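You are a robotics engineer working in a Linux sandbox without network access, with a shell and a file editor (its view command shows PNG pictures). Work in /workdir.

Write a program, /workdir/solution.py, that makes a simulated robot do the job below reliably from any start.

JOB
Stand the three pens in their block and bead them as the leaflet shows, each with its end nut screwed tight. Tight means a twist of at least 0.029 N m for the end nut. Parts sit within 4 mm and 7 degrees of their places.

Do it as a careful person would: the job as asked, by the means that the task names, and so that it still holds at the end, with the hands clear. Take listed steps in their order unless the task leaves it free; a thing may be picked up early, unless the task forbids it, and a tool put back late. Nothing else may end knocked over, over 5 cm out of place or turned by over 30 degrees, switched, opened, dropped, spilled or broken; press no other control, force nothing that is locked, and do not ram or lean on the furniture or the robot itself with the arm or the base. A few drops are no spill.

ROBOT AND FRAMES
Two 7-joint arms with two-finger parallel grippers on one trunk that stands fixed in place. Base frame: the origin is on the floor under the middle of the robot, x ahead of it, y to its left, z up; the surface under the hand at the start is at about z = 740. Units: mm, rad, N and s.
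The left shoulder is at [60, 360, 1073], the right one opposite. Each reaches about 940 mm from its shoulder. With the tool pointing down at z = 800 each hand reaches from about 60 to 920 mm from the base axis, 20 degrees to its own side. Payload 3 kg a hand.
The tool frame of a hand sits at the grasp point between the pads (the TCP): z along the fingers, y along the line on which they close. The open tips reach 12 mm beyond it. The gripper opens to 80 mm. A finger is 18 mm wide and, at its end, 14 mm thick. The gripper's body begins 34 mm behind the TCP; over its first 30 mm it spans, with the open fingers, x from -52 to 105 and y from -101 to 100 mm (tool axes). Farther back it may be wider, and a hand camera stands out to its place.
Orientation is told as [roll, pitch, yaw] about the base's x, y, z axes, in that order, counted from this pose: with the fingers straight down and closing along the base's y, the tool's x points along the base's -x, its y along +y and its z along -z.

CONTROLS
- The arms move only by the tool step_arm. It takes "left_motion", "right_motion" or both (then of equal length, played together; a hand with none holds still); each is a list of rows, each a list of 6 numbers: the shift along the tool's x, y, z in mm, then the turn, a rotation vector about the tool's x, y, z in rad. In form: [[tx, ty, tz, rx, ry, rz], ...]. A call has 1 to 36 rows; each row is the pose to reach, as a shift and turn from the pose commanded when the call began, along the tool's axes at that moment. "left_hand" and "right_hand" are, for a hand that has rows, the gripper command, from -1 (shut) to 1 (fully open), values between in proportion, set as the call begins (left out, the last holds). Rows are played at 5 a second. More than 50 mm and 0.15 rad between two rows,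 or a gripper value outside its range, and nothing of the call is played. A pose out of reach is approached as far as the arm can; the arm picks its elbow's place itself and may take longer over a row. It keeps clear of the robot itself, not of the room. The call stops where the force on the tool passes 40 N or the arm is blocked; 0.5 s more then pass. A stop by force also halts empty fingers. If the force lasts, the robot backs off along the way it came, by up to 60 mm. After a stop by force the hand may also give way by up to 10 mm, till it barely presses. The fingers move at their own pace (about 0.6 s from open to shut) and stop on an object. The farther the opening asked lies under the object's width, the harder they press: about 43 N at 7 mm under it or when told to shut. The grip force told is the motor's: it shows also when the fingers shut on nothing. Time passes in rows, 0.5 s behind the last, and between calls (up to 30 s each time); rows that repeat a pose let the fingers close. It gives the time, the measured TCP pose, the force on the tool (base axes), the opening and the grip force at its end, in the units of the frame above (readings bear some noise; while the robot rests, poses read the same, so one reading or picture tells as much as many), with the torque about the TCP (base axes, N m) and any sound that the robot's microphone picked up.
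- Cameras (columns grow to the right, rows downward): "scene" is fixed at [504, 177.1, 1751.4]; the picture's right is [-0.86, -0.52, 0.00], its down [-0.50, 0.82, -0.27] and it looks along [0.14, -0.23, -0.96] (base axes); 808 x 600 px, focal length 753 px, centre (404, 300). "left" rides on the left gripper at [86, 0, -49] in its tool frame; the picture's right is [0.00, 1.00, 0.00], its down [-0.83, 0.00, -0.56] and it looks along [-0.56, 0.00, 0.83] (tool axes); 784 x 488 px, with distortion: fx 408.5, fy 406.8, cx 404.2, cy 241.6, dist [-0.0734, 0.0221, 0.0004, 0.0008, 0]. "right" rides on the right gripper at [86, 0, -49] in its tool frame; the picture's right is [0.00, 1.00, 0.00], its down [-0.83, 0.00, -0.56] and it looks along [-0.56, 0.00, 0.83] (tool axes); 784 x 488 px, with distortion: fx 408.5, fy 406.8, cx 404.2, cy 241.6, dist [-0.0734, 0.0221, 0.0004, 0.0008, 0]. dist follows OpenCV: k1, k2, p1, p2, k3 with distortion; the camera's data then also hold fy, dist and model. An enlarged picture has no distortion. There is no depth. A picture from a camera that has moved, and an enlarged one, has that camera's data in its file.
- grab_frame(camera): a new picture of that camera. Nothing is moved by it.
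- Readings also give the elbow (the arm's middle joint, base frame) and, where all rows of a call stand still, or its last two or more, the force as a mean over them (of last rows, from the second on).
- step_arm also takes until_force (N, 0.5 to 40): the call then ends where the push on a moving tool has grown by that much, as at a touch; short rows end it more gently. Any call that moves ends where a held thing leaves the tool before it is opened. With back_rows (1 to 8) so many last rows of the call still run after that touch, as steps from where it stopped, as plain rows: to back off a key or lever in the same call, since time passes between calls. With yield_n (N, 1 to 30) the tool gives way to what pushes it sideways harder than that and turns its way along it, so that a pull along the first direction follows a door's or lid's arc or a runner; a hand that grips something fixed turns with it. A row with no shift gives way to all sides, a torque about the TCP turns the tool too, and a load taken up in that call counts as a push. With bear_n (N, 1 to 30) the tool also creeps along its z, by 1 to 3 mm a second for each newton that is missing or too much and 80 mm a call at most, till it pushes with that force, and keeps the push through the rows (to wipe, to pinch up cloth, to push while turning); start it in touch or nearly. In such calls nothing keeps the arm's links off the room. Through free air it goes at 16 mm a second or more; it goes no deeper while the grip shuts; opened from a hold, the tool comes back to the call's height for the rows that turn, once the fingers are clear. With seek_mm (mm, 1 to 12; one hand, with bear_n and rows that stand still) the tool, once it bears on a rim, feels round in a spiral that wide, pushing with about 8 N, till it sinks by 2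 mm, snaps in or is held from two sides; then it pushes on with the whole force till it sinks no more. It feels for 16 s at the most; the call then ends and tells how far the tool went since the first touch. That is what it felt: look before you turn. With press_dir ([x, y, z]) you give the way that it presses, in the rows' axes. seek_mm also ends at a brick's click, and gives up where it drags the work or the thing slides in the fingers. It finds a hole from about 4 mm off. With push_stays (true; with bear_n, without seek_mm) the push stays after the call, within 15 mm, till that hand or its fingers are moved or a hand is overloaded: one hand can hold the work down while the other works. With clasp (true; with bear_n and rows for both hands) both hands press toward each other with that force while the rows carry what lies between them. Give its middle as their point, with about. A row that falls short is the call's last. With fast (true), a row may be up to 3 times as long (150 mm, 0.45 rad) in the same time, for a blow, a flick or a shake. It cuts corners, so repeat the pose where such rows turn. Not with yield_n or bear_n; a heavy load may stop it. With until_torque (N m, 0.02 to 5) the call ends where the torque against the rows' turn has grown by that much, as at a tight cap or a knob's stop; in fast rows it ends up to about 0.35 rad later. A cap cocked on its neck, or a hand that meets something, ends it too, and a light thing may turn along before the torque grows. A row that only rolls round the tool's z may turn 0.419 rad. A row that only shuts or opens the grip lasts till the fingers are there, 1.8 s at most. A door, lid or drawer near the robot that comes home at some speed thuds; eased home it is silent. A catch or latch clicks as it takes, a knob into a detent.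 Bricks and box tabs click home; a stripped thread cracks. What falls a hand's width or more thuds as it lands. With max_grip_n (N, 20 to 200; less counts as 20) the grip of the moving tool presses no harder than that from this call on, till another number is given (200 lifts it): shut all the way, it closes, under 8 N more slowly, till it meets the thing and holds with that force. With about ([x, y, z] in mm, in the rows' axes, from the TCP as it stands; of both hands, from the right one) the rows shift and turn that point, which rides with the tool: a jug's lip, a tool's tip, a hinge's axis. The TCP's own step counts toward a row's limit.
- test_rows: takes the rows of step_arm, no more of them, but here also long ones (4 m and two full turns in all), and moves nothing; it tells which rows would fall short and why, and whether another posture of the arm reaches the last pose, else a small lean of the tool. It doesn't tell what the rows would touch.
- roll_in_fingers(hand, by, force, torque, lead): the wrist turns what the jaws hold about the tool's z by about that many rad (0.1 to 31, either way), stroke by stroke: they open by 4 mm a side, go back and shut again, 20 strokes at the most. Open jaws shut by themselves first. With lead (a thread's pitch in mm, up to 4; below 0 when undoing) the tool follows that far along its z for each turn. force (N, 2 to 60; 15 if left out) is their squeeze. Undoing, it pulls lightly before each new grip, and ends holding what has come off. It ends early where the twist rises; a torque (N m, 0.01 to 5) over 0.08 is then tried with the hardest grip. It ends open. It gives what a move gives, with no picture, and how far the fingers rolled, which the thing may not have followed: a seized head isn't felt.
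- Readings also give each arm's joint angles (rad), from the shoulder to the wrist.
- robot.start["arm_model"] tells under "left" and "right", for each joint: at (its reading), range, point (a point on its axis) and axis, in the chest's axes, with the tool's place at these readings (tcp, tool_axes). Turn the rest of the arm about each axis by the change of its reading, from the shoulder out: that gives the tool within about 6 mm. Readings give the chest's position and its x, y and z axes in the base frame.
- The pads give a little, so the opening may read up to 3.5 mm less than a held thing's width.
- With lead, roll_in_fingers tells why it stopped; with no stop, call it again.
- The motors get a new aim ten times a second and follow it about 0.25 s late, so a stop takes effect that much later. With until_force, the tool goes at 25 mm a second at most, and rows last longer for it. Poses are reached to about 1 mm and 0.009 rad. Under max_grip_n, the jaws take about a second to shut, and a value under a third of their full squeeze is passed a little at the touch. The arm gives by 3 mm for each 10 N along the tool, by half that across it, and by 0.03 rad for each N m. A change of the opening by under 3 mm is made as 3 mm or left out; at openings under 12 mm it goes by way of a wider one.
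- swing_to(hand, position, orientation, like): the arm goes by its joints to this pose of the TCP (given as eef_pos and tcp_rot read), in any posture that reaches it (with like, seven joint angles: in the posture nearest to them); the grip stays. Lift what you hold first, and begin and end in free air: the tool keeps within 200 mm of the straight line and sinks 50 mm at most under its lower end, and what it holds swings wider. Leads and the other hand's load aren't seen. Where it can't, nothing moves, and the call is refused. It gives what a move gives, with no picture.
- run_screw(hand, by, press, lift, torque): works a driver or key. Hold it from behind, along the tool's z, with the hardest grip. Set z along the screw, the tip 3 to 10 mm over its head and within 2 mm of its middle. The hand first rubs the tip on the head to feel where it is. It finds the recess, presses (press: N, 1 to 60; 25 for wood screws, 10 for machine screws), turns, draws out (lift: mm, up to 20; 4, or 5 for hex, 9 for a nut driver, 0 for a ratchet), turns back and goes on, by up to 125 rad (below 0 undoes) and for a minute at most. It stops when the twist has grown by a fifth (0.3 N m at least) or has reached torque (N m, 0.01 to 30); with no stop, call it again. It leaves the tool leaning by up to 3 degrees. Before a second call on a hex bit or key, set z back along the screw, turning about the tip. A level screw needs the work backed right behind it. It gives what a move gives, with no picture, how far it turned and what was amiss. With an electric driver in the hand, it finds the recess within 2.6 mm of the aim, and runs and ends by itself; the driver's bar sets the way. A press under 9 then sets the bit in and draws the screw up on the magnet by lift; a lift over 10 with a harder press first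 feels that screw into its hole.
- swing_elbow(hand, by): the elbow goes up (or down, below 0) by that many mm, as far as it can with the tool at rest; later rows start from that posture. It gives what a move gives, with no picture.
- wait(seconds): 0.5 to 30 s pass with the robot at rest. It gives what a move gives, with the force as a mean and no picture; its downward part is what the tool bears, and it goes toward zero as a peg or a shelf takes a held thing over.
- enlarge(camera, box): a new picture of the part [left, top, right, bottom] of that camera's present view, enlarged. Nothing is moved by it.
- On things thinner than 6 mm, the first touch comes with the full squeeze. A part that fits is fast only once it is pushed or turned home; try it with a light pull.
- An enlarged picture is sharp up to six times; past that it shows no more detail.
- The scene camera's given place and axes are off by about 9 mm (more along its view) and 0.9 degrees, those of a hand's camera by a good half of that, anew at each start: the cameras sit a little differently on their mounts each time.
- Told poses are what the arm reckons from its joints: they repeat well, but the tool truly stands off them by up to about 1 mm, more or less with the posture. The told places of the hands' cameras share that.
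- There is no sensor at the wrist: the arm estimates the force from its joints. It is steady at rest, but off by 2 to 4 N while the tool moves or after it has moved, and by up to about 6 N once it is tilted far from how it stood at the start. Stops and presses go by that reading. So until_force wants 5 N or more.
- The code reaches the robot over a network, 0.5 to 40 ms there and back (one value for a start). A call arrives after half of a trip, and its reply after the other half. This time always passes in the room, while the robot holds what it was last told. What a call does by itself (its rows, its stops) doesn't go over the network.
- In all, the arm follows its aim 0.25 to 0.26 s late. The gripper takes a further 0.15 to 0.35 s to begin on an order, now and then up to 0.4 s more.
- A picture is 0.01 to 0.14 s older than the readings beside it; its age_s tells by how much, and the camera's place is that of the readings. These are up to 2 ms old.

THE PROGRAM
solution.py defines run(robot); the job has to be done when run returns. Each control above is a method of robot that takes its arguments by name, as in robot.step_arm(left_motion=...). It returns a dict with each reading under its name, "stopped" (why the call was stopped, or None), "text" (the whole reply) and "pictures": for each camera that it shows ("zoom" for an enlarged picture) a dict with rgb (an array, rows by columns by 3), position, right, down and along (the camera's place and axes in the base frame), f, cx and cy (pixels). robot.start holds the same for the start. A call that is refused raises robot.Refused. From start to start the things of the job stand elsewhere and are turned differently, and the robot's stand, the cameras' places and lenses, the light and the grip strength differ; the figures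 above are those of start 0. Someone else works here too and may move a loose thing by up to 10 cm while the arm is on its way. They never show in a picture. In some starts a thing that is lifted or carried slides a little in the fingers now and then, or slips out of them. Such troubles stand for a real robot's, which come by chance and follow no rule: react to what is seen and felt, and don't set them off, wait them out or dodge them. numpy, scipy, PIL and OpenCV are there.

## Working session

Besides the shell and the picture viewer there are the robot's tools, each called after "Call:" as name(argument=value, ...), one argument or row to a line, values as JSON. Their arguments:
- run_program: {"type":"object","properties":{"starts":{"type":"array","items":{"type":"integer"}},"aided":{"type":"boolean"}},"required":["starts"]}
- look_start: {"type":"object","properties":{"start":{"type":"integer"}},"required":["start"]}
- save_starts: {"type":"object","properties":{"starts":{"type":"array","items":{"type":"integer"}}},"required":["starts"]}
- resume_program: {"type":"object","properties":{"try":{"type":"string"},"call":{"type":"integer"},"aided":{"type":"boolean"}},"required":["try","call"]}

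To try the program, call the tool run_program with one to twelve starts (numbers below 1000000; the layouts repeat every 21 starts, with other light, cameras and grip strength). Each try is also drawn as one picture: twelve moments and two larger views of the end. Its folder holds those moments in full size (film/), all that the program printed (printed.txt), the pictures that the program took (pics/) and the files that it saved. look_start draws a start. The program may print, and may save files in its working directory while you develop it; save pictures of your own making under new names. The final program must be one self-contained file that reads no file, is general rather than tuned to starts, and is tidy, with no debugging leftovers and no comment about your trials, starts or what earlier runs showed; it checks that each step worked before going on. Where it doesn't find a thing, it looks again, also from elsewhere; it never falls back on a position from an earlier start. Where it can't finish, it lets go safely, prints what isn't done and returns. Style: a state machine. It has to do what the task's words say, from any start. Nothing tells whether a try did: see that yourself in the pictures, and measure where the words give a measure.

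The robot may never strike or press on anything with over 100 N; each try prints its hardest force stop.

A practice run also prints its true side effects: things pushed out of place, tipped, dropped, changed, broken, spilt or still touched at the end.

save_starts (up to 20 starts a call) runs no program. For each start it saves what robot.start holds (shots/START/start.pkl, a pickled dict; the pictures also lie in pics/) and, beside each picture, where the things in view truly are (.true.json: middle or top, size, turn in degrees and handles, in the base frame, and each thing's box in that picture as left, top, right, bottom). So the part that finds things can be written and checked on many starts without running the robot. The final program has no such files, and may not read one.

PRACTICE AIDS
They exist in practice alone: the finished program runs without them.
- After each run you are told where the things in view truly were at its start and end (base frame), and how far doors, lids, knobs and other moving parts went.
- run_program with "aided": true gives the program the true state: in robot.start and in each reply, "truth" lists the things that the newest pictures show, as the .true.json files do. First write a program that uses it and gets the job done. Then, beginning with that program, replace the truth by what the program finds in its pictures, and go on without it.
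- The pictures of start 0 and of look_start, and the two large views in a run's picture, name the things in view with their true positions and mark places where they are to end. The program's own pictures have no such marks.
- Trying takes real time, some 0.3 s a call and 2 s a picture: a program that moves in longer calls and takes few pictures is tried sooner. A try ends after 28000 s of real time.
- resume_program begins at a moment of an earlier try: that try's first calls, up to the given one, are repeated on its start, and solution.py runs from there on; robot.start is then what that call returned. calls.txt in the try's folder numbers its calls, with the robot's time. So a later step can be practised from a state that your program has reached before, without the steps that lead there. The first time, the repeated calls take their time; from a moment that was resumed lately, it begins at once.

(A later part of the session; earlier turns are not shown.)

```bash
cd /workdir && cat src/g_job.py
```

```text
# ----------------------------------------------------------------------------------------- the state machine

SURVEYS = ((640, 0, 10), (730, 50, 25), (560, -40, 0), (700, -20, -10))     # x, sideways shift and tilt of the hand
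CALIBRATION = ((180, 0, 330), (180, 25, 240), (240, 0, 250), (120, 0, 250), (70, 10, 250), (20, 30, 250),
               (-70, 10, 250), (180, -20, 250))                             # azimuth, tilt and distance of the views
WOOD_TINT = np.array([1.0, 0.0, -1.0])
AGREEMENT, MOST_SETBACKS, MOST_MOVES = 0.55, 2, 6
STROKE, STROKES, STROKE_START, PITCH, TWIST = 4.8, 7, -3.35, 0.35, 0.05


class Job:
    """Each state is a method that does one step, checks it and returns the next state."""

    def __init__(self, robot):
        self.robot = robot
        self.left, self.right = self.arms = Arm(robot, "left"), Arm(robot, "right")
        self.table = Table(*self.arms)
        self.overview = []                          # the pictures of the latest survey
        self.grasp, self.purpose = None, None       # what is being fetched, and the state that it is for
        self.setbacks, self.misses = 0, 0

    def run(self):
        state = self.survey
        while state:
            try:
                state = state()
            except (Setback, self.robot.Refused) as trouble:
                print(f"Setback in {state.__name__}: {trouble}")
                self.setbacks += 1
                state = self.recover if self.setbacks <= MOST_SETBACKS else self.finish

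    # ------------------------------------------------------------------------------------------ looking

    def use(self, arm):
        """Gets the other arm out of the way."""
        (self.right if arm is self.left else self.left).park()
        return arm

    def study(self, points, distance, margin, tilts=(0, 15, -12), azimuths=None):
        """Two close pictures of some points."""
        arm, p, R = self.table.vantage(np.atleast_2d(points).mean(axis=0), distance, tilts, azimuths)
        self.use(arm).travel(p - WIDE_BASE * R[:, 1], R)
        return arm.stereo(p, R, WIDE_BASE, points, margin)

    def fit_block(self, views):
        block = self.table.block
        p, R, share = fit(SHAPES["block"], views, block.p, block.R, [6, 6, 1, 0, 0, 0.1], (10, 6, 4, 2, 1.4, 1, 1), WOOD_TINT)
        if share < 0.55:
            raise Setback("the block is not where it was")
        block.p, block.R = p, R

    def measure_block(self):
        """Finds the block's exact pose and, while it is empty, which side has the label."""
        block, approach = self.table.block, self.table.approach()
        views = self.study(block.p + SHAPES["block"].corners @ block.R.T, 290, 20, (0, -12, 10), (approach + 180, approach))
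        self.fit_block(views)
        if not any(pen.placed for pen in self.table.pens):
            facing = np.sign((views[0].eye - block.p) @ block.R[:, 1])
            side = block.p + cuboid(range(-40, 41, 4), (32 * facing,), range(16, 31, 2)) @ block.R.T
            labelled = np.mean([coloured(view.colours(side), "paper") for view in views]) > 0.25
            if labelled == (facing > 0):
                block.R = turn(UP * np.pi) @ block.R

    def identify_part(self, spot, wanted):
        """Looks closely at a spot, for one of some beads or nuts."""
        views = self.study(spot, 270, 26)
        kinds = {part.kind: part for part in wanted}.values()
        p, R, agreement, part = max(((*recognise(part.kind, views, spot), part) for part in kinds), key=lambda r: r[2])
        if agreement > AGREEMENT + 0.1 * (part.kind != "nut") and has_colour(views, p, part.colour):
            part.p, part.R = p, R

    def identify_pen(self, pen, centre, azimuth):
        """Looks closely at a lying pen whose barrel is about at a place, either way round."""
        views = self.study(centre + np.outer((-105, 105), heading(azimuth)), 290, 15)
        found = []
        for way in (azimuth, azimuth + 180):
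            turns = [pointing(heading(way + off)) for off in (0, -2, 2, -4, 4, -6, 6)]
            found.append(locate(SHAPES["pen"], views, centre - 50 * heading(way), turns, 13, [3, 3, 4, 0.05, 0.05, 0.05], 1.3))
        p, R, agreement = max(found, key=lambda r: r[2])
        if agreement > AGREEMENT - 0.1 and has_colour(views, p + 45 * R[:, 2], pen.colour):
            pen.p, pen.R = p, R

    def sight(self, pen, views, count, pieces):
        """Measures a standing pen by its topmost pieces. Returns whether they show."""
        shape = pen.shape(count, pieces)
        p, R, agreement = locate(shape, views, self.table.seat(pen), [np.eye(3)], 8, [2, 2, 1, 0.025, 0.025, 0])
        if agreement > AGREEMENT - 0.1:
            pen.p, pen.R = p, R
        return agreement > AGREEMENT - 0.1

    def shows_on(self, pen, layer, views):
        """Whether a pen's bead or nut shows in its place."""
        part = pen.parts[layer]
        p, _, agreement = locate(SHAPES[part.kind], views, pen.point(SEATS[layer]), [pen.R], 6, [2, 2, 2, 0, 0, 0])
        return agreement > AGREEMENT - 0.1 and has_colour(views, p, part.colour)

    def review(self, pen):
        """Looks from the side whether a pen stands in its hole and which of its parts are on it."""
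        seat, approach = self.table.seat(pen), self.table.approach()
        views = self.study(seat + np.outer((45, 165), UP), 210, 15, (-25, -12),
                           [approach + turned for turned in (180, 215, 145, 0, 35, -35)])
        pen.placed = has_colour(views, seat + 66 * UP, pen.colour) and self.sight(pen, views, 0, 2)
        for layer, part in enumerate(pen.parts):
            part.placed = pen.placed and self.shows_on(pen, layer, views)

    def in_hand(self, grasp):
        """The held thing's place and axes in the tool frame, as the hand's camera sees them."""
        arm, shape = grasp.arm, SHAPES[grasp.thing.kind]
        p, R = arm.p + arm.R @ (grasp.offset + grasp.bias), arm.R @ grasp.axes
        views = [arm.look(p + shape.corners @ R.T, 8)]
        swivel = 0.15 * np.abs(arm.R[:, 1])
        p, R, agreement = locate(shape, views, p, [R], 7, np.r_[3, 3, 3, swivel])
        return (p - arm.p) @ arm.R, arm.R.T @ R, agreement

    def check_hold(self, grasp):
        """Makes sure that the thing is still in the fingers, and notes where it has slid to."""
        self.check_width(grasp.arm, grasp.thing)
        if grasp.thing.kind != "block":
            offset, axes, agreement = self.in_hand(grasp)
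            if agreement < AGREEMENT - 0.15:
                raise Setback(f"the {grasp.thing} does not sit well in the fingers")
            if norm(offset - grasp.bias - grasp.offset) > 1.0:
                grasp.offset = offset - grasp.bias
            if norm(axes[:, 2] - grasp.axes[:, 2]) > 0.05:
                grasp.axes = axes

    def check_width(self, arm, thing):
        if not -4.5 < arm.width - WIDTH[thing.kind] < 5:
            raise Setback(f"the {thing} is not between the fingers")

    # ------------------------------------------------------------------------------------------- moving

    def carry(self, grasp, p, R):
        """Takes a held thing to above a pose, as low as the way allows."""
        arm, balls = grasp.arm, self.table.obstacles(grasp.thing)
        if abs(attitude(arm.R)[1]) > 60:
            return arm.travel(at_height(p, SAFE_Z), R)
        about, pose = arm.course(p, R)
        z = min(max(arm.p[2], p[2]) + 45, SAFE_Z)
        if not all(fits(arm, at_height(q, z), Q, 40, balls, 15) for q, Q in map(pose, np.linspace(0, 1, 15))):
            z = SAFE_Z
        arm.go(at_height(arm.p, z))
        for q, Q in map(pose, np.linspace(0, 1, int(abs(about) / 70) + 2)[1:]):
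            arm.go(at_height(q, z), Q)

    def let_go(self, arm):
        """Opens the fingers and takes them clear of what they held."""
        opening = arm.load.opening if arm.load else min(arm.width + 14, 80)
        arm.load = None
        arm.grip(opening)
        if attitude(arm.R)[1] > 60:
            arm.move(arm.p - STANDBY * heading(attitude(arm.R)[0]), pace=20)
        elif arm.p[2] < SAFE_Z:
            arm.move(at_height(arm.p, SAFE_Z + 5), rest=1)

    # ------------------------------------------------------------------------------------------- states

    def survey(self):
        """Pictures of the whole table; after a miss, from other places."""
        x, shift, tilt = SURVEYS[self.misses % len(SURVEYS)]
        self.overview = []
        for arm in (self.right, self.left):
            self.use(arm).grip(80)
            views = []
            for y in (380, 220, 60):
                arm.travel(np.array([x, arm.sign * (y + shift), 1060.0]), tool(180, tilt))
                views.append(arm.look())
            arm.gains = balance(views)
            self.overview += views
        return self.find_fixtures

    def find_fixtures(self):
        """Finds the table's top, the leaflet, the block, the board and the cradle."""
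        table, level = self.table, Chart(self.overview, TABLE + 4)
        top = main_hull(level.share("table") > 0.5, 14)
        table.inside = depth_in(top)
        paper = depth_in(main_hull(top & (level.share("white") > 0.5), 14))
        slope = np.dstack([GRID, TABLE + np.minimum(3 * paper, 270), np.full_like(paper, 6)])
        table.leaflet = slope[::6, ::6][(paper[::6, ::6] > 0) & (paper[::6, ::6] < 110)]
        table.free = top & (depth_in(paper == 0) > 12)
        dark, light = Chart(self.overview, TABLE + 32).share("dark wood"), level.share("light wood")
        free = table.free.copy()
        for thing, share, size in ((table.block, dark, BLOCK_SIZE), (table.board, light, BOARD_SIZE),
                                   (table.cradle, light, CRADLE_SIZE)):
            centre, azimuth, score = find_bar(share * free, *size[:2], 20)
            azimuth = azimuth_of(thing.R[:, 0]) + wrapped(2 * (azimuth - azimuth_of(thing.R[:, 0]))) / 2
            thing.p, thing.R = at_height(centre, TABLE) if score > 0.3 else None, turn(UP * np.radians(azimuth))
            free &= ~thing.covers(GRID, size + 20)
        if table.block.p is None or table.board.p is None:
            return self.miss("the block or the board")
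        return self.find_pens if self.left.calibrated and self.right.calibrated else self.calibrate

    def calibrate(self):
        """Finds how each camera sits on its hand, from pictures all around the block or the board."""
        for arm, thing in ((self.left, self.table.block), (self.right, self.table.board)):
            shape, views = SHAPES[thing.kind], []
            centre = thing.p + shape.middle
            for turned, tilt, distance in CALIBRATION * (not arm.calibrated):
                R = tool(azimuth_of(centre - arm.shoulder) + turned, tilt)
                p = arm.aim(centre, R, distance)
                if fits(arm, p, R, 80, self.table.obstacles(), 20):
                    self.use(arm).travel(p, R)
                    views.append(arm.look())
            if views:
                share = fit(shape, views, thing.p, thing.R, [10, 10, 1.5, 0, 0, 0.1], (16, 12, 8, 5, 3, 2, 1.4, 1, 1),
                            WOOD_TINT, calibrate=True)[2]
                arm.calibrated = share > 0.66
            if not arm.calibrated:
                arm.mount = np.zeros(7)
                raise Setback(f"the pictures of the {thing} do not agree")
        return self.find_fixtures

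    def find_pens(self):
        """Measures the block and the board, and finds the pens."""
        table, chart = self.table, Chart(self.overview, TABLE + 14)
        board = table.board
        board.p, board.R, _ = fit(SHAPES["board"], self.overview, board.p, board.R, [5, 5, 0, 0, 0, 0.1], (8, 5, 3, 2), WOOD_TINT)
        self.measure_block()
        table.free &= (table.inside > 6) & ~table.block.covers(GRID, BLOCK_SIZE + 10)
        for pen in table.pens:
            if pen.moves:
                self.review(pen)
            if not pen.placed:
                centre, azimuth, score = find_bar(chart.share(pen.colour) * table.free, 62, 11, 12)
                pen.p = None
                if score > 0.3:
                    self.identify_pen(pen, at_height(centre, TABLE + 14), azimuth)
                if pen.p is None:
                    return self.miss(f"the {pen}")
                table.free &= distance_to_line(GRID, pen.p[:2], pen.point(PEN_LENGTH)[:2]) > 12
        return self.find_parts

    def find_parts(self):
        """Finds the beads, then the nuts, and how each of them lies."""
        table, chart = self.table, Chart(self.overview, TABLE + 14)
        unplaced = [part for part in table.parts if not part.placed]
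        for colours in ({part.colour for part in unplaced} - {"steel"}, {"steel"}):
            tasks = []
            for colour in sorted(colours):
                wanted = [part for part in unplaced if part.colour == colour]
                share = 1 - chart.share("table") - chart.share("wood") if colour == "steel" else chart.share(colour)
                spots = find_spots(share * table.free, 5 if colour == "steel" else 8, 0.2)
                for part in table.loose(wanted):
                    others = [spot for spot in spots if norm(spot - part.p[:2]) > 10]
                    part.p, spots = part.p if len(others) < len(spots) else None, others
                missing = sum(part.p is None for part in wanted)
                tasks += [(max(rank + 1 - missing, 0), -spot[1], spot, wanted) for rank, spot in enumerate(spots)]
            for _, _, spot, wanted in sorted(tasks, key=lambda task: task[:2]):
                known = [part.p[:2] for part in table.loose(unplaced)]
                if any(part.p is None for part in wanted) and all(norm(spot - place) > 14 for place in known):
                    self.identify_part(at_height(spot, TABLE + 13), [part for part in wanted if part.p is None])
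            for part in table.loose(unplaced):
                table.free &= norm(GRID - part.p[:2]) > 15
        missing = [f"the {part}" for part in unplaced if part.p is None]
        return self.miss(", ".join(missing)) if missing else self.choose

    def miss(self, what):
        print(f"Not found: {what}")
        self.misses += 1
        return self.survey if self.misses < 2 * len(SURVEYS) else self.finish

    def choose(self):
        """Picks the next step of the job."""
        table, block = self.table, self.table.block
        table.site = (block.p, block.R) if any(pen.placed for pen in table.pens) else table.choose_site()
        awkward = [part for part in table.loose(table.parts) if not table.threading_grasp(part, table.site)]
        grasp = self.first_to_move(awkward)
        if grasp:
            return self.errand(grasp, self.set_down)
        if table.site[0] is not block.p:
            footprint = balls_of("block", *table.site)
            in_the_way = [part for part in table.loose(table.parts) if gap_on_table(part.balls(), footprint) < 5]
            return self.errand(self.first_to_move(in_the_way or [block]), self.set_down)
        for pen in table.loose(table.pens):
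            return self.errand(next(table.grasps(pen), None), self.insert)
        for part in table.loose(table.parts):
            grasp = table.threading_grasp(part)
            if grasp:
                return self.errand(grasp, self.thread)
            neighbours = [other for other in table.loose(table.parts) if norm(other.p - part.p) < 60]
            return self.errand(self.first_to_move(neighbours), self.set_down)
        return self.check_all if all(pen.tight for pen in table.pens) else self.hold_pen

    def first_to_move(self, things):
        """A grasp for the first of some things that can be put in a better place, or None."""
        return next(filter(None, (self.table.moving_grasp(thing) for thing in things if thing.moves < MOST_MOVES)), None)

    def errand(self, grasp, purpose):
        if grasp is None:
            raise Setback("there is no way to take hold of the next thing")
        self.grasp, self.purpose = grasp, purpose
        return self.fetch

    def fetch(self):
        """Hovers over a thing, checks that it is still there, and grips it."""
        plan, arm, thing = self.grasp, self.grasp.arm, self.grasp.thing
        shape, big = SHAPES[thing.kind], thing.kind == "block"
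        self.use(arm).grip(plan.opening)
        arm.travel(plan.p + (150 if big else HOVER) * UP, plan.R)
        p, thing.p = thing.p, None
        if in_sight(p + thing.R @ shape.middle, arm.p, arm.R, self.table.obstacles()):
            views = [arm.look(p + shape.corners @ thing.R.T, 8)]
            p, _, agreement = locate(shape, views, p, [thing.R], 4, [2, 2, 0.3, 0, 0, 0], 2.5 if big else 1.0)
            if agreement < AGREEMENT - 0.1:
                raise Setback(f"the {thing} is not where it was")
        goal = p - plan.R @ plan.offset
        arm.go(goal + 28 * UP, plan.R)
        arm.move(goal, plan.R, until_force=10)
        if arm.p[2] > goal[2] + 2.5:
            raise Setback(f"the fingers met something beside the {thing}")
        arm.settle(goal)
        arm.grip(0, max_grip_n=200 if big else 25)
        self.check_width(arm, thing)
        thing.p, thing.moves = p, thing.moves + 1
        self.grasp = arm.load = grasp = Grasp(arm, thing, arm.p, arm.R)
        grasp.offset[1] = 0
        if not big:
            offset, _, agreement = self.in_hand(grasp)
            grasp.bias = (offset - grasp.offset) * (agreement > AGREEMENT and norm(offset - grasp.offset) < 3)
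        arm.go(arm.p + 45 * UP, pace=15, rest=1)
        self.check_hold(grasp)
        return self.purpose

    def set_down(self):
        """Sets the held thing down in a better place and looks how it has come to lie."""
        grasp, arm, thing = self.grasp, self.grasp.arm, self.grasp.thing
        pose = self.table.setting_down(grasp)
        if pose is None:
            raise Setback(f"there is no room for the {thing}")
        p, R = pose
        self.carry(grasp, p, R)
        arm.go(p + 12 * UP, R)
        arm.move(p, R, until_force=7, pace=3)
        thing.p, thing.R = arm.p + arm.R @ grasp.offset, arm.R @ grasp.axes
        self.let_go(arm)
        if thing.kind == "block":
            thing.p, thing.R = at_height(thing.p, TABLE), turn(UP * np.radians(azimuth_of(thing.R[:, 0])))
            self.measure_block()
            return self.choose
        spot, thing.p = thing.p, None
        if thing.kind == "pen":
            self.identify_pen(thing, spot + 50 * thing.axis, azimuth_of(thing.axis))
        else:
            self.identify_part(spot, [thing])
        return self.survey if thing.p is None or self.purpose is None else self.choose

    def insert(self):
        """Turns the held pen upright and stands it in its hole."""
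        grasp, arm, pen, table = self.grasp, self.grasp.arm, self.grasp.thing, self.table
        p, R = grasp.pose(table.seat(pen) + (HOLE_DEPTH + 20) * UP - 60 * heading(table.approach()), table.approach())
        arm.travel(p - NARROW_BASE * R[:, 1], R)
        self.fit_block(arm.stereo(p, R, NARROW_BASE, table.block.p + SHAPES["block"].corners @ table.block.R.T))
        self.check_hold(grasp)
        mouth = table.seat(pen) + HOLE_DEPTH * UP
        arm.go(*grasp.pose(mouth + 20 * UP - 60 * heading(table.approach()), table.approach()))
        arm.go(*grasp.pose(mouth + 20 * UP, table.approach()))
        p, R = grasp.pose(mouth + 4 * UP, table.approach())
        arm.go(p, R)
        arm.settle(p)
        arm.move(p - (4 + INSERT_DEPTH) * UP, R, until_force=9, pace=4)
        if (arm.p + arm.R @ grasp.offset)[2] > mouth[2] - 9:
            arm.go(p + 20 * UP)
            raise Setback(f"the {pen} does not go into its hole")
        pen.p = None
        self.let_go(arm)
        views = arm.stereo(arm.p + 25 * UP, arm.R, NARROW_BASE, mouth + np.outer((0, 110), UP))
        pen.placed = has_colour(views, mouth + 25 * UP, pen.colour) and self.sight(pen, views, 0, 2)
        if not pen.placed:
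            raise Setback(f"the {pen} does not stand in its hole")
        print(f"The {pen} stands.")
        return self.choose

    def thread(self):
        """Takes the held bead or nut over its pen's rod, lowers it along the rod and lets it go."""
        grasp, arm, part = self.grasp, self.grasp.arm, self.grasp.thing
        pen, layer, half = part.pen, part.layer, HALF_HEIGHT[part.kind]
        for attempt in range(3):
            azimuth = self.table.threading_azimuth(grasp)
            if azimuth is None or abs(grasp.upright_tilt) > 45:
                return self.set_down
            p, R = grasp.pose(self.table.seat(pen) + (PEN_LENGTH + half + 24) * UP, azimuth)
            self.carry(grasp, p - NARROW_BASE * R[:, 1], R)
            span = self.table.seat(pen) + np.outer((SEATS[layer] - 30, PEN_LENGTH), UP)
            if not self.sight(pen, arm.stereo(p, R, NARROW_BASE, span, 14), layer, 2):
                raise Setback(f"the rod of the {pen} is not where it was")
            self.check_hold(grasp)
            arm.go(*grasp.pose(pen.point(PEN_LENGTH + half + 14), azimuth))
            p, R = grasp.pose(pen.point(PEN_LENGTH + half + 3), azimuth)
            arm.go(p, R)
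            arm.settle(p)
            end, _ = grasp.pose(pen.point(part.release), azimuth)
            arm.move(end, R, until_force=7, pace=1.5 if part.kind == "nut" else 4)
            if (arm.p + arm.R @ grasp.offset)[2] < pen.point(PEN_LENGTH)[2] + (6 if part.kind == "nut" else -5):
                break
            arm.go(p + 15 * UP)
        else:
            raise Setback(f"the {part} does not go onto the rod")
        part.p = None
        self.let_go(arm)
        part.placed = self.shows_on(pen, layer, [arm.look(pen.point(SEATS[layer]), 22)])
        if not part.placed:
            raise Setback(f"the {part} does not show on the {pen}")
        print(f"The {part} is on the {pen}.")
        return self.choose

    def hold_pen(self):
        """The left hand grips a pen's barrel from the side and sets it upright."""
        pen, left = next(pen for pen in self.table.pens if not pen.tight), self.left
        p, R = self.table.holding_pose(pen)
        standby = p - STANDBY * R[:, 2] + 25 * UP
        if attitude(left.R)[1] < 60:
            self.use(left).travel(standby - 30 * R[:, 1], R)
        left.grip(30)
        if not self.sight(pen, left.stereo(standby, R, 30, self.table.seat(pen) + np.outer((40, 160), UP)), 4, 5):
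            raise Setback(f"the {pen} is not where it was")
        lean, pivot = pointing(pen.axis), pen.point(HOLE_DEPTH - 10)
        upright = pivot + p - self.table.seat(pen) - (HOLE_DEPTH - 10) * UP
        leaning = pivot + lean @ (upright - pivot)
        left.go(leaning - 40 * R[:, 2], lean @ R)
        left.go(leaning, lean @ R, pace=10)
        left.settle(leaning)
        left.grip(0, max_grip_n=25)
        self.check_width(left, pen)
        left.go(upright, R, pace=1, rest=1)
        return self.tighten

    def tighten(self):
        """The right hand runs the nut down in long strokes, then turns it till the twist is reached."""
        pen, right = next(pen for pen in self.table.pens if not pen.tight), self.right
        nut = self.table.seat(pen) + SEATS[3] * UP
        p, R = nut + 46 * UP, tool(self.table.approach() + 10)
        right.grip(22)
        right.travel(p - NARROW_BASE * R[:, 1], R)
        nut, _, agreement = locate(SHAPES["nut"], right.stereo(p, R, NARROW_BASE, nut, 20), nut, [np.eye(3)], 7,
                                   [2, 2, 1.5, 0, 0, 0])
        if agreement < AGREEMENT - 0.1:
            raise Setback(f"the nut does not show on the {pen}")
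        right.go(nut + 40 * UP, R)
        right.roll(STROKE_START - right.joints[6])
        level = tool(attitude(right.R)[0])
        right.go(nut + 6.5 * UP, level, pace=10)
        right.settle(nut + 6.5 * UP)
        for stroke in range(STROKES):
            right.grip(0, max_grip_n=20)
            self.check_width(right, pen.parts[3])
            if stroke == 0:
                right.play([[0, 0, 1, 0, 0, 0]])
            right.roll(STROKE)
            right.grip(22)
            right.roll(-STROKE if stroke < STROKES - 1 else -STROKE / 2)
        for _ in range(8):
            reply = right.read(self.robot.roll_in_fingers(hand="right", by=6.3, force=15, torque=TWIST, lead=PITCH))
            if "twist" in (reply["stopped"] or "") and reply["fingers rolled"] < 0.5:
                break
        else:
            raise Setback(f"the nut on the {pen} does not get tight")
        pen.tight = True
        print(f"The nut on the {pen} is tight.")
        right.go(at_height(right.p, SWING_Z - 20))
        self.let_go(self.left)
        return self.choose

    def check_all(self):
        """Looks at each pen once more."""
        for pen in self.table.pens:
            self.review(pen)
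        return self.finish if all(part.placed for part in self.table.parts) else self.survey

    def recover(self):
        """Frees the hands. What one of them still carries is set down; then the table is surveyed again."""
        self.purpose = None
        for arm in (self.right, self.left):
            if arm.load:
                arm.play(np.zeros((3, 6)))
                if arm.width > WIDTH[arm.load.thing.kind] - 4.5:
                    return self.set_down
                arm.load.thing.p = None
            self.let_go(arm)
        return self.survey

    def finish(self):
        """Takes the hands clear and tells what is not done."""
        for step in (self.let_go, Arm.park):
            for arm in (self.right, self.left):
                try:
                    step(arm)
                except (Setback, self.robot.Refused) as trouble:
                    print(f"While leaving: {trouble}")
        undone = [f"the {thing} is not in its place" for thing in self.table.pens + self.table.parts if not thing.placed]
        undone += [f"the nut of the {pen} is not tight" for pen in self.table.pens if not pen.tight]
        print("Not done: " + "; ".join(undone) if undone else "The three pens are beaded and their nuts are tight.")


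def run(robot):
    Job(robot).run()
```

```bash
cd /workdir && cat src/f_table.py
```

```text
# ------------------------------------------------------------------------ the things and the room around them

PATTERN = {"pink": ("white round", "red diamond", "yellow round"),     # from left to right, seen from the label
           "teal": ("blue barrel", "white diamond", "green round"),
           "black": ("orange round", "purple barrel", "pink diamond")}
WIDTH = {"round": 21.6, "diamond": 22.4, "barrel": 17.4, "nut": 13.0, "pen": 11.0, "block": 64.0}
OPENING = {"round": 30.0, "diamond": 31.0, "barrel": 28.0, "nut": 23.0, "pen": 27.0, "block": 80.0}
HALF_HEIGHT = {"round": 10.0, "diamond": 10.0, "barrel": 10.0, "nut": 8.0}
GRIP_HEIGHT = {"pen": PEN_GRIP, "block": 36.0}
LEAST_TILT, MOST_TILT = -25.0, 45.0                 # beyond these the hand's body meets the table before the fingers
HOLD_HEIGHT, STANDBY, THREAD_DEPTH, INSERT_DEPTH = 69.0, 75.0, 24.0, 18.0
WIDE_BASE, NARROW_BASE, HOVER = 60.0, 45.0, 55.0


def sheet_of_balls(size, z, radius):
    """Rows of x, y, z and radius that cover the top of a slab."""
    x, y = (np.linspace(radius - side / 2, side / 2 - radius, int(side / 8) + 1) for side in size[:2])
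    return np.insert(cuboid(x, y, (z - radius,)), 3, radius, axis=1)


def string_of_balls(start, end, radius):
    return np.insert(cuboid((0,), (0,), np.linspace(start, end, int((end - start) / 5) + 1)), 3, radius, axis=1)


BALLS = {
    "block": sheet_of_balls(BLOCK_SIZE, 46, 3), "cradle": sheet_of_balls(CRADLE_SIZE + 6, 25, 4),
    "board": np.vstack([sheet_of_balls(BOARD_SIZE, 8, 3)] + [np.insert(PEGS + z * UP, 3, 2, axis=1) for z in (11, 15.5)]),
    "round": string_of_balls(0, 0, 11), "diamond": string_of_balls(0, 0, 11.3), "barrel": string_of_balls(-3, 3, 9),
    "nut": string_of_balls(-3, 2, 7), "pen": np.vstack([string_of_balls(4, 78, 5.5), string_of_balls(82, 147, 1.5)]),
    "beaded pen": np.vstack([string_of_balls(40, 80, 7), string_of_balls(90, 135, 14), string_of_balls(145, 148, 7)]),
}


def balls_of(kind, p, R):
    return np.c_[BALLS[kind][:, :3] @ R.T + p, BALLS[kind][:, 3]]


def hand_boxes(opening):
    """Low and high corners, in the tool frame, of the finger tips, the fingers and the hand's body."""
    tips, fingers = opening / 2 + 15, opening / 2 + 26
    return np.array([[[-9, -tips, -6], [9, tips, 12]], [[-11, -fingers, -34], [11, fingers, -6]],
                     [[-52, -101, -100], [105, 101, -34]]])


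def hand_depth(R):
    """How far the hand's lowest point lies under the TCP."""
    return (hand_boxes(20) * -R[2]).max(axis=1).sum(axis=1).max()


def clearance(p, R, opening, balls):
    """The least gap between the hand and any of the balls."""
    boxes, near = hand_boxes(opening), balls[norm(balls[:, :3] - p) < 220]
    beyond = np.abs(((near[:, :3] - p) @ R)[:, None] - boxes.mean(axis=1)) - np.ptp(boxes, axis=1) / 2
    return (norm(np.maximum(beyond, 0)) + np.minimum(beyond.max(axis=-1), 0) - near[:, 3:]).min(initial=50.0)


def reachable(arm, p, R, balls):
    """Whether the arm has an easy posture for a pose, with its links clear of the table and of the balls."""
    posture, strain = arm.posture(p, R)
    if strain > 6 or posture[12] < TABLE + 70:
        return False
    joints = (p - 150 * R[:, 2], p - WRIST_TO_TCP[2] * R[:, 2], posture[10:13], posture[7:10])
    return all((distance_to_line(balls[:, :3], start, end) - balls[:, 3]).min(initial=np.inf) > 62
               for start, end in zip(joints, joints[1:]))


def fits(arm, p, R, opening, balls, margin):
    return clearance(p, R, opening, balls) > margin and reachable(arm, p, R, balls)


def in_sight(target, p, R, balls):
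    """Whether the camera of a hand at a pose has a free view of a target."""
    tall = balls[(norm(balls[:, :2] - target[:2]) > 16) & (balls[:, 2] + balls[:, 3] > target[2] + 14)]
    return (distance_to_line(tall[:, :3], target, p + R @ CAMERA_PLACE) > tall[:, 3] + 8).all()


def gap_on_table(first, second):
    """The least gap between two sets of balls, seen from above."""
    return (norm(first[:, None, :2] - second[:, :2]) - first[:, 3:] - second[:, 3]).min(initial=np.inf)


class Thing:
    """Something on the table. Its place is None while it has to be looked for."""

    def __init__(self, colour, kind):
        self.colour, self.kind = colour, kind
        self.p, self.R = None, np.eye(3)
        self.placed, self.moves = False, 0
        self.real = self                            # in a supposed copy: the thing that it stands for

    def __str__(self):
        return f"{self.colour} {self.kind}" + " bead" * (self.kind in ("round", "diamond", "barrel"))

    @property
    def axis(self):
        return self.R[:, 2]

    @property
    def upright(self):
        return self.axis[2] > 0.99

    def point(self, height):
        return self.p + height * self.axis

    def covers(self, point, size):
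        """Whether points lie over a rectangle of a size around it."""
        if self.p is None:
            return np.zeros(point.shape[:-1], bool)
        return (np.abs((point[..., :2] - self.p[:2]) @ self.R[:2, :2]) < size[:2] / 2).all(axis=-1)

    def balls(self):
        return balls_of(self.kind, self.p, self.R)

    def supposed(self, p, R):
        """A copy of it in another pose, for planning."""
        twin = copy.copy(self)
        twin.p, twin.R = p, R
        return twin


class Part(Thing):
    """A bead or nut, which belongs at a certain height on a certain pen."""

    def __init__(self, name, pen, layer):
        super().__init__(*name.split())
        self.pen, self.layer = pen, layer
        self.release = max(SEATS[layer] + 1.5, PEN_LENGTH - THREAD_DEPTH)


class Pen(Thing):
    def __init__(self, colour, slot):
        super().__init__(colour, "pen")
        self.slot, self.tight = slot, False
        self.parts = [Part(name, self, layer) for layer, name in enumerate(PATTERN[colour] + ("steel nut",))]

    def shape(self, count, pieces=5):
        """The topmost pieces of the standing pen with so many parts on it."""
        solids = [lathe([(5.5, HOLE_DEPTH + 1), (5.5, BARREL_END)])]
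        solids += [SHAPES[part.kind].solids[0] + seat * UP for part, seat in zip(self.parts[:count], SEATS)]
        solids += [rod(SEATS[count] - 10)] if count < 4 else []
        return Shape(solids[-pieces:], step=0.8)


class Grasp:
    """A way to hold a thing: the tool's pose when it is taken, and the thing's pose in the tool frame."""

    def __init__(self, arm, thing, p, R):
        self.arm, self.thing, self.p, self.R = arm, thing, p, R
        self.offset, self.axes = (thing.p - p) @ R, R.T @ thing.R
        self.opening = OPENING[thing.kind]
        self.bias = np.zeros(3)                     # how far the camera misplaces the thing in the hand

    @property
    def upright_tilt(self):
        """The tool's tilt at which the thing stands upright."""
        return np.degrees(np.arctan2(self.axes[0, 2], -self.axes[2, 2]))

    @property
    def righting_tilt(self):
        """The tilt at which a bead or nut can be set on the table so that it stands, or None."""
        tilt = self.upright_tilt if self.thing.kind == "nut" else wrapped(2 * self.upright_tilt - 20) / 2 + 10
        allowed = np.clip(tilt, LEAST_TILT, MOST_TILT)
        return allowed if abs(tilt - allowed) < 24 and abs(self.axes[1, 2]) < 0.2 else None

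    def pose(self, p, azimuth):
        """The tool's pose that holds the thing upright at p."""
        R = tool(azimuth, self.upright_tilt)
        return p - R @ self.offset, R


class Table:
    """What is known about the table and the things on it, and plans for handling them."""

    def __init__(self, left, right):
        self.left, self.right = left, right
        self.block, self.board, self.cradle = Thing("pen", "block"), Thing("bead", "board"), Thing("pen", "cradle")
        self.pens = [Pen(colour, slot) for slot, colour in enumerate(PATTERN, -1)]
        self.parts = [pen.parts[layer] for layer in range(4) for pen in self.pens]
        self.inside = np.zeros(GRID.shape[:2])      # distance from the table's edge
        self.free = self.inside > 0                 # where nothing has been found yet
        self.leaflet = np.zeros((0, 4))
        self.site = None                            # the block's pose for the work

    def loose(self, things):
        return [thing for thing in things if not thing.placed and thing.p is not None]

    def seat(self, pen, site=None):
        """Where a pen's tip stands in the block."""
        p, R = site or (self.block.p, self.block.R)
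        return p + pen.slot * HOLE_PITCH * R[:, 0] + PEN_SEAT * UP

    def approach(self, site=None):
        """The azimuth square to the block that leads away from the robot."""
        across = (site or (self.block.p, self.block.R))[1][:, 1]
        return azimuth_of(across * np.sign(across[0]))

    def obstacles(self, *skipped, site=None):
        """Balls for all that is on the table; with a site, as it will be once the pens stand in the block there."""
        things = self.loose([self.board, self.cradle] + self.parts + self.pens + [self.block] * (site is None))
        balls = [self.leaflet] + [thing.balls() for thing in things if thing not in skipped]
        balls += [balls_of("block", *site)] if site and self.block not in skipped else []
        balls += [balls_of("beaded pen", self.seat(pen, site), np.eye(3)) for pen in self.pens
                  if (site or pen.placed) and pen not in skipped]
        return np.vstack(balls)

    def floor_under(self, point):
        raised = self.board.covers(point, BOARD_SIZE + 2) or self.cradle.covers(point, CRADLE_SIZE)
        return TABLE + BOARD_SIZE[2] * bool(raised and point[2] > TABLE + 12.5)

    def arms_for(self, point):
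        return (self.left, self.right) if point[1] > 0 else (self.right, self.left)

    def vantage(self, target, distance, tilts, azimuths=None):
        """An arm and a pose from which it sees a target, freely if that can be, with room to step to both sides."""
        balls = self.obstacles()
        for freely, arm in itertools.product((True, False), self.arms_for(target)):
            easiest = azimuth_of(target - arm.shoulder) + 180
            for azimuth, tilt in itertools.product(azimuths or easiest + np.r_[0, -40, 40, -80, 80, -130, 130, 180], tilts):
                R = tool(azimuth, tilt)
                p = arm.aim(target, R, distance)
                if all((in_sight(target, side, R, balls) or not freely) and fits(arm, side, R, 80, balls, 12)
                       for side in (p - WIDE_BASE * R[:, 1], p + WIDE_BASE * R[:, 1])):
                    return arm, p, R
        raise Setback(f"no arm can look at {np.round(target)}")

    def ways(self, thing):
        """Azimuths and tilts in which a thing can be gripped, each with a cost."""
        if thing.kind == "block":
            return [(azimuth_of(thing.R[:, 0]) + turned, 0, 0) for turned in (0, 180)]
        if thing.kind == "pen":
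            slope = np.degrees(np.arcsin(thing.axis[2]))
            return [(azimuth_of(thing.axis), slope + tilt, abs(tilt + 12) / 10) for tilt in (-12, -6, 0, 5)]
        if thing.upright:
            return [(azimuth, tilt, abs(tilt) / 8) for azimuth in range(0, 360, 15) for tilt in (0, 12, -12, 24, -24, 34)]
        ways, tipped = [], np.degrees(np.arccos(thing.axis[2]))
        for tilt in range(int(LEAST_TILT), int(MOST_TILT) + 1, 5):
            leans = [(0, tipped), (180, -tipped)] + [(0, tipped - 180), (180, 180 - tipped)] * (thing.kind != "nut")
            for turned, lean in leans:
                left_over = abs(tilt + lean - np.clip(tilt + lean, LEAST_TILT, MOST_TILT))
                if left_over < 23:
                    ways.append((azimuth_of(thing.axis) + turned, tilt, left_over / 4 + (abs(tilt) + abs(tilt + lean)) / 60))
        return ways + [(azimuth_of(thing.axis) + turned, tilt, 20 + abs(tilt) / 8 + 3 * (turned % 90 > 0))
                       for turned in range(0, 360, 45) for tilt in (0, 12, -12, 24, -24)]

    def grasps(self, thing, site=None):
        """The grasps that are within reach and clear of all else, the best first."""
        anchor = thing.point(GRIP_HEIGHT.get(thing.kind, 0))
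        floor = self.floor_under(anchor)
        balls = self.obstacles(thing.real, self.cradle if thing.kind == "pen" else None, site=site)
        balls = balls[(balls[:, 2] + balls[:, 3] > floor + 0.5) & (norm(balls[:, :2] - anchor[:2]) > 4)]
        found = []
        for azimuth, tilt, cost in self.ways(thing):
            R = tool(azimuth, tilt)
            lift = max(floor + 1.5 + hand_depth(R) - anchor[2], 0)
            p = anchor + lift * (UP - np.tan(np.radians(tilt / 2)) * heading(azimuth))
            gap = clearance(p, R, OPENING[thing.kind], balls)
            cost += 0 if in_sight(anchor, p + HOVER * UP, R, balls) else 6
            for rank, arm in enumerate([self.left] if thing.kind == "pen" else self.arms_for(anchor)):
                twist = abs(wrapped(azimuth - azimuth_of(anchor - arm.shoulder) - 180))
                if gap > 0.5 and lift < 11:
                    found.append((cost + 12 / min(gap, 12) + rank / 2 + twist / 180, Grasp(arm, thing, p, R)))
        for _, grasp in sorted(found, key=lambda item: item[0]):
            if reachable(grasp.arm, grasp.p, grasp.R, balls) and reachable(grasp.arm, grasp.p + 170 * UP, grasp.R, balls):
                yield grasp

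    def threading_azimuth(self, grasp, site=None):
        """An azimuth in which the held part can be taken over its pen's rod and down along it, or None."""
        part = grasp.thing
        seat, balls = self.seat(part.pen, site), self.obstacles(part.pen, site=site)
        easiest = azimuth_of(seat - grasp.arm.shoulder) + 180
        for turned in sorted(range(-165, 181, 15), key=abs):
            p, R = grasp.pose(seat + part.release * UP, easiest + turned)
            stations = [p] + [at_height(p + k * NARROW_BASE * R[:, 1], SAFE_Z) for k in (-1, 1)]
            if all(fits(grasp.arm, station, R, 40, balls, 4) for station in stations):
                return easiest + turned
        return None

    def threading_grasp(self, part, site=None):
        """A grasp with which a part can go straight onto its pen, or None."""
        tried = set()
        for grasp in self.grasps(part, site) if part.upright else ():
            manner = (grasp.arm, round(grasp.upright_tilt))
            if manner not in tried and self.threading_azimuth(grasp, site) is not None:
                return grasp
            tried.add(manner)
        return None

    def handy(self, thing):
        """Whether a thing lies so that the next step with it can be done."""
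        if thing.kind != "pen" and thing.upright:
            return self.threading_grasp(thing, self.site) is not None
        grasp = next(self.grasps(thing), None)
        return grasp is not None and (thing.kind == "pen" or grasp.righting_tilt is not None)

    def setting_down(self, grasp, site=None):
        """The tool's pose that sets a held thing down on a free and handy spot, upright if that can be; or None."""
        thing, arm, balls = grasp.thing, grasp.arm, self.obstacles(grasp.thing)
        if thing.kind == "block":
            p, R = site or self.site
            poses = [grasp.pose(p, attitude(R @ grasp.axes.T)[0] + turned) for turned in (0, 180)]
            return next((pose for pose in poses if fits(arm, *pose, 80, balls, 1)), None)
        righted = thing.kind != "pen" and grasp.righting_tilt is not None
        tilt = grasp.righting_tilt if righted else grasp.upright_tilt - 90 if thing.kind == "pen" else attitude(grasp.R)[1]
        hull = np.vstack(SHAPES[thing.kind].solids) @ grasp.axes.T + grasp.offset
        taken = np.vstack([self.obstacles(thing, site=self.site), balls])[:, [0, 1, 3]]
        spots = cuboid(range(585, 820, 20), range(-440, 460, 20), (TABLE + PEN_SEAT,))
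        row = [self.seat(pen, self.site) for pen in self.pens[::2]]
        spots = spots[(distance_to_line(spots, *row) > 80) & (norm(spots[:, :2] - arm.shoulder[:2]) < 740)]
        for spot in spots[np.argsort(norm(spots - grasp.p) + 0.5 * np.abs(spots[:, 0] - 660))]:
            if self.inside[cell_of(spot)] < 42 or (norm(taken[:, :2] - spot[:2]) - taken[:, 2]).min() < 38:
                continue
            for turned in sorted(range(-150, 181, 30), key=abs):
                R = tool(attitude(grasp.R)[0] + turned, tilt)
                p = at_height(spot, TABLE + max(hand_depth(R) + 1.0, 0.4 - (hull @ R[2]).min()))
                twin = thing.supposed(p + R @ grasp.offset, R @ grasp.axes)
                if gap_on_table(twin.balls(), balls) > 20 and fits(arm, p, R, grasp.opening, balls, 5):
                    if self.handy(thing.supposed(at_height(twin.p, TABLE + HALF_HEIGHT[thing.kind]), np.eye(3)) if righted else twin):
                        return p, R
                    if righted:
                        break
        return None

    def moving_grasp(self, thing, site=None):
        """A grasp with which a thing can be put in a better place, or None."""
        tried = set()
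        for grasp in self.grasps(thing):
            manner = (grasp.righting_tilt is not None, grasp.arm, attitude(grasp.R)[1].round())
            if not manner[0] and thing.moves and any(righting for righting, _, _ in tried):
                continue
            if (manner not in tried or thing.kind == "block") and self.setting_down(grasp, site) is not None:
                return grasp
            tried.add(manner)
        return None

    def holding_pose(self, pen, site=None):
        """The left tool's pose for holding a standing pen by its barrel."""
        azimuth = self.approach(site)
        return self.seat(pen, site) + HOLD_HEIGHT * UP - 4 * heading(azimuth), tool(azimuth, 88)

    def suits(self, site, margin):
        """Whether all of the work can be done with the block at a site."""
        block = balls_of("block", *site)
        fixed = self.obstacles(self.block, *self.parts)
        if min(self.inside[cell_of(ball)] for ball in block[::7]) < 12 + margin or not -12 < self.approach(site) < 24:
            return False
        if gap_on_table(block[::3], fixed[::2]) < 6 + margin:
            return False
        for pen in self.pens:
            p, R = self.holding_pose(pen, site)
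            top = self.seat(pen, site) + 160 * UP
            beyond = top + (20 + margin) * heading(azimuth_of(top - self.right.shoulder))
            if not (fits(self.left, p, R, 40, fixed, margin) and fits(self.left, p - STANDBY * R[:, 2], R, 40, fixed, margin)
                    and fits(self.right, beyond, LEVEL, 40, fixed, 45)):
                return False
        movable = site[0] is self.block.p or self.moving_grasp(self.block, site)
        return movable and all(next(self.grasps(pen, site), None) for pen in self.loose(self.pens))

    def choose_site(self):
        """The suitable pose of the block that needs the least rearranging."""
        block, parts = self.block, np.array([at_height(part.p, TABLE) for part in self.loose(self.parts)])
        sites = [((block.p, block.R), 0.0, 2)]
        for x, y, azimuth in itertools.product(range(600, 740, 12), range(-190, 130, 12), (-8, 0, 8, 16, 22)):
            along = azimuth_of(block.R[:, 0]) + wrapped(2 * (azimuth + 90 - azimuth_of(block.R[:, 0]))) / 2
            sites.append(((np.array([x, y, TABLE]), turn(UP * np.radians(along))),
                          3 + np.hypot(x - 650, y - 30) / 150 + abs(azimuth - 8) / 30, 10))

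        def effort(item):
            (p, R), cost, _ = item
            near = distance_to_line(parts, p - HOLE_PITCH * R[:, 0], p + HOLE_PITCH * R[:, 0])
            return cost + np.clip((90 - near) / 30, 0, 1).sum()

        for site, _, margin in sorted(sites, key=effort):
            if self.suits(site, margin):
                return site
        raise Setback("there is no room for the block")
```

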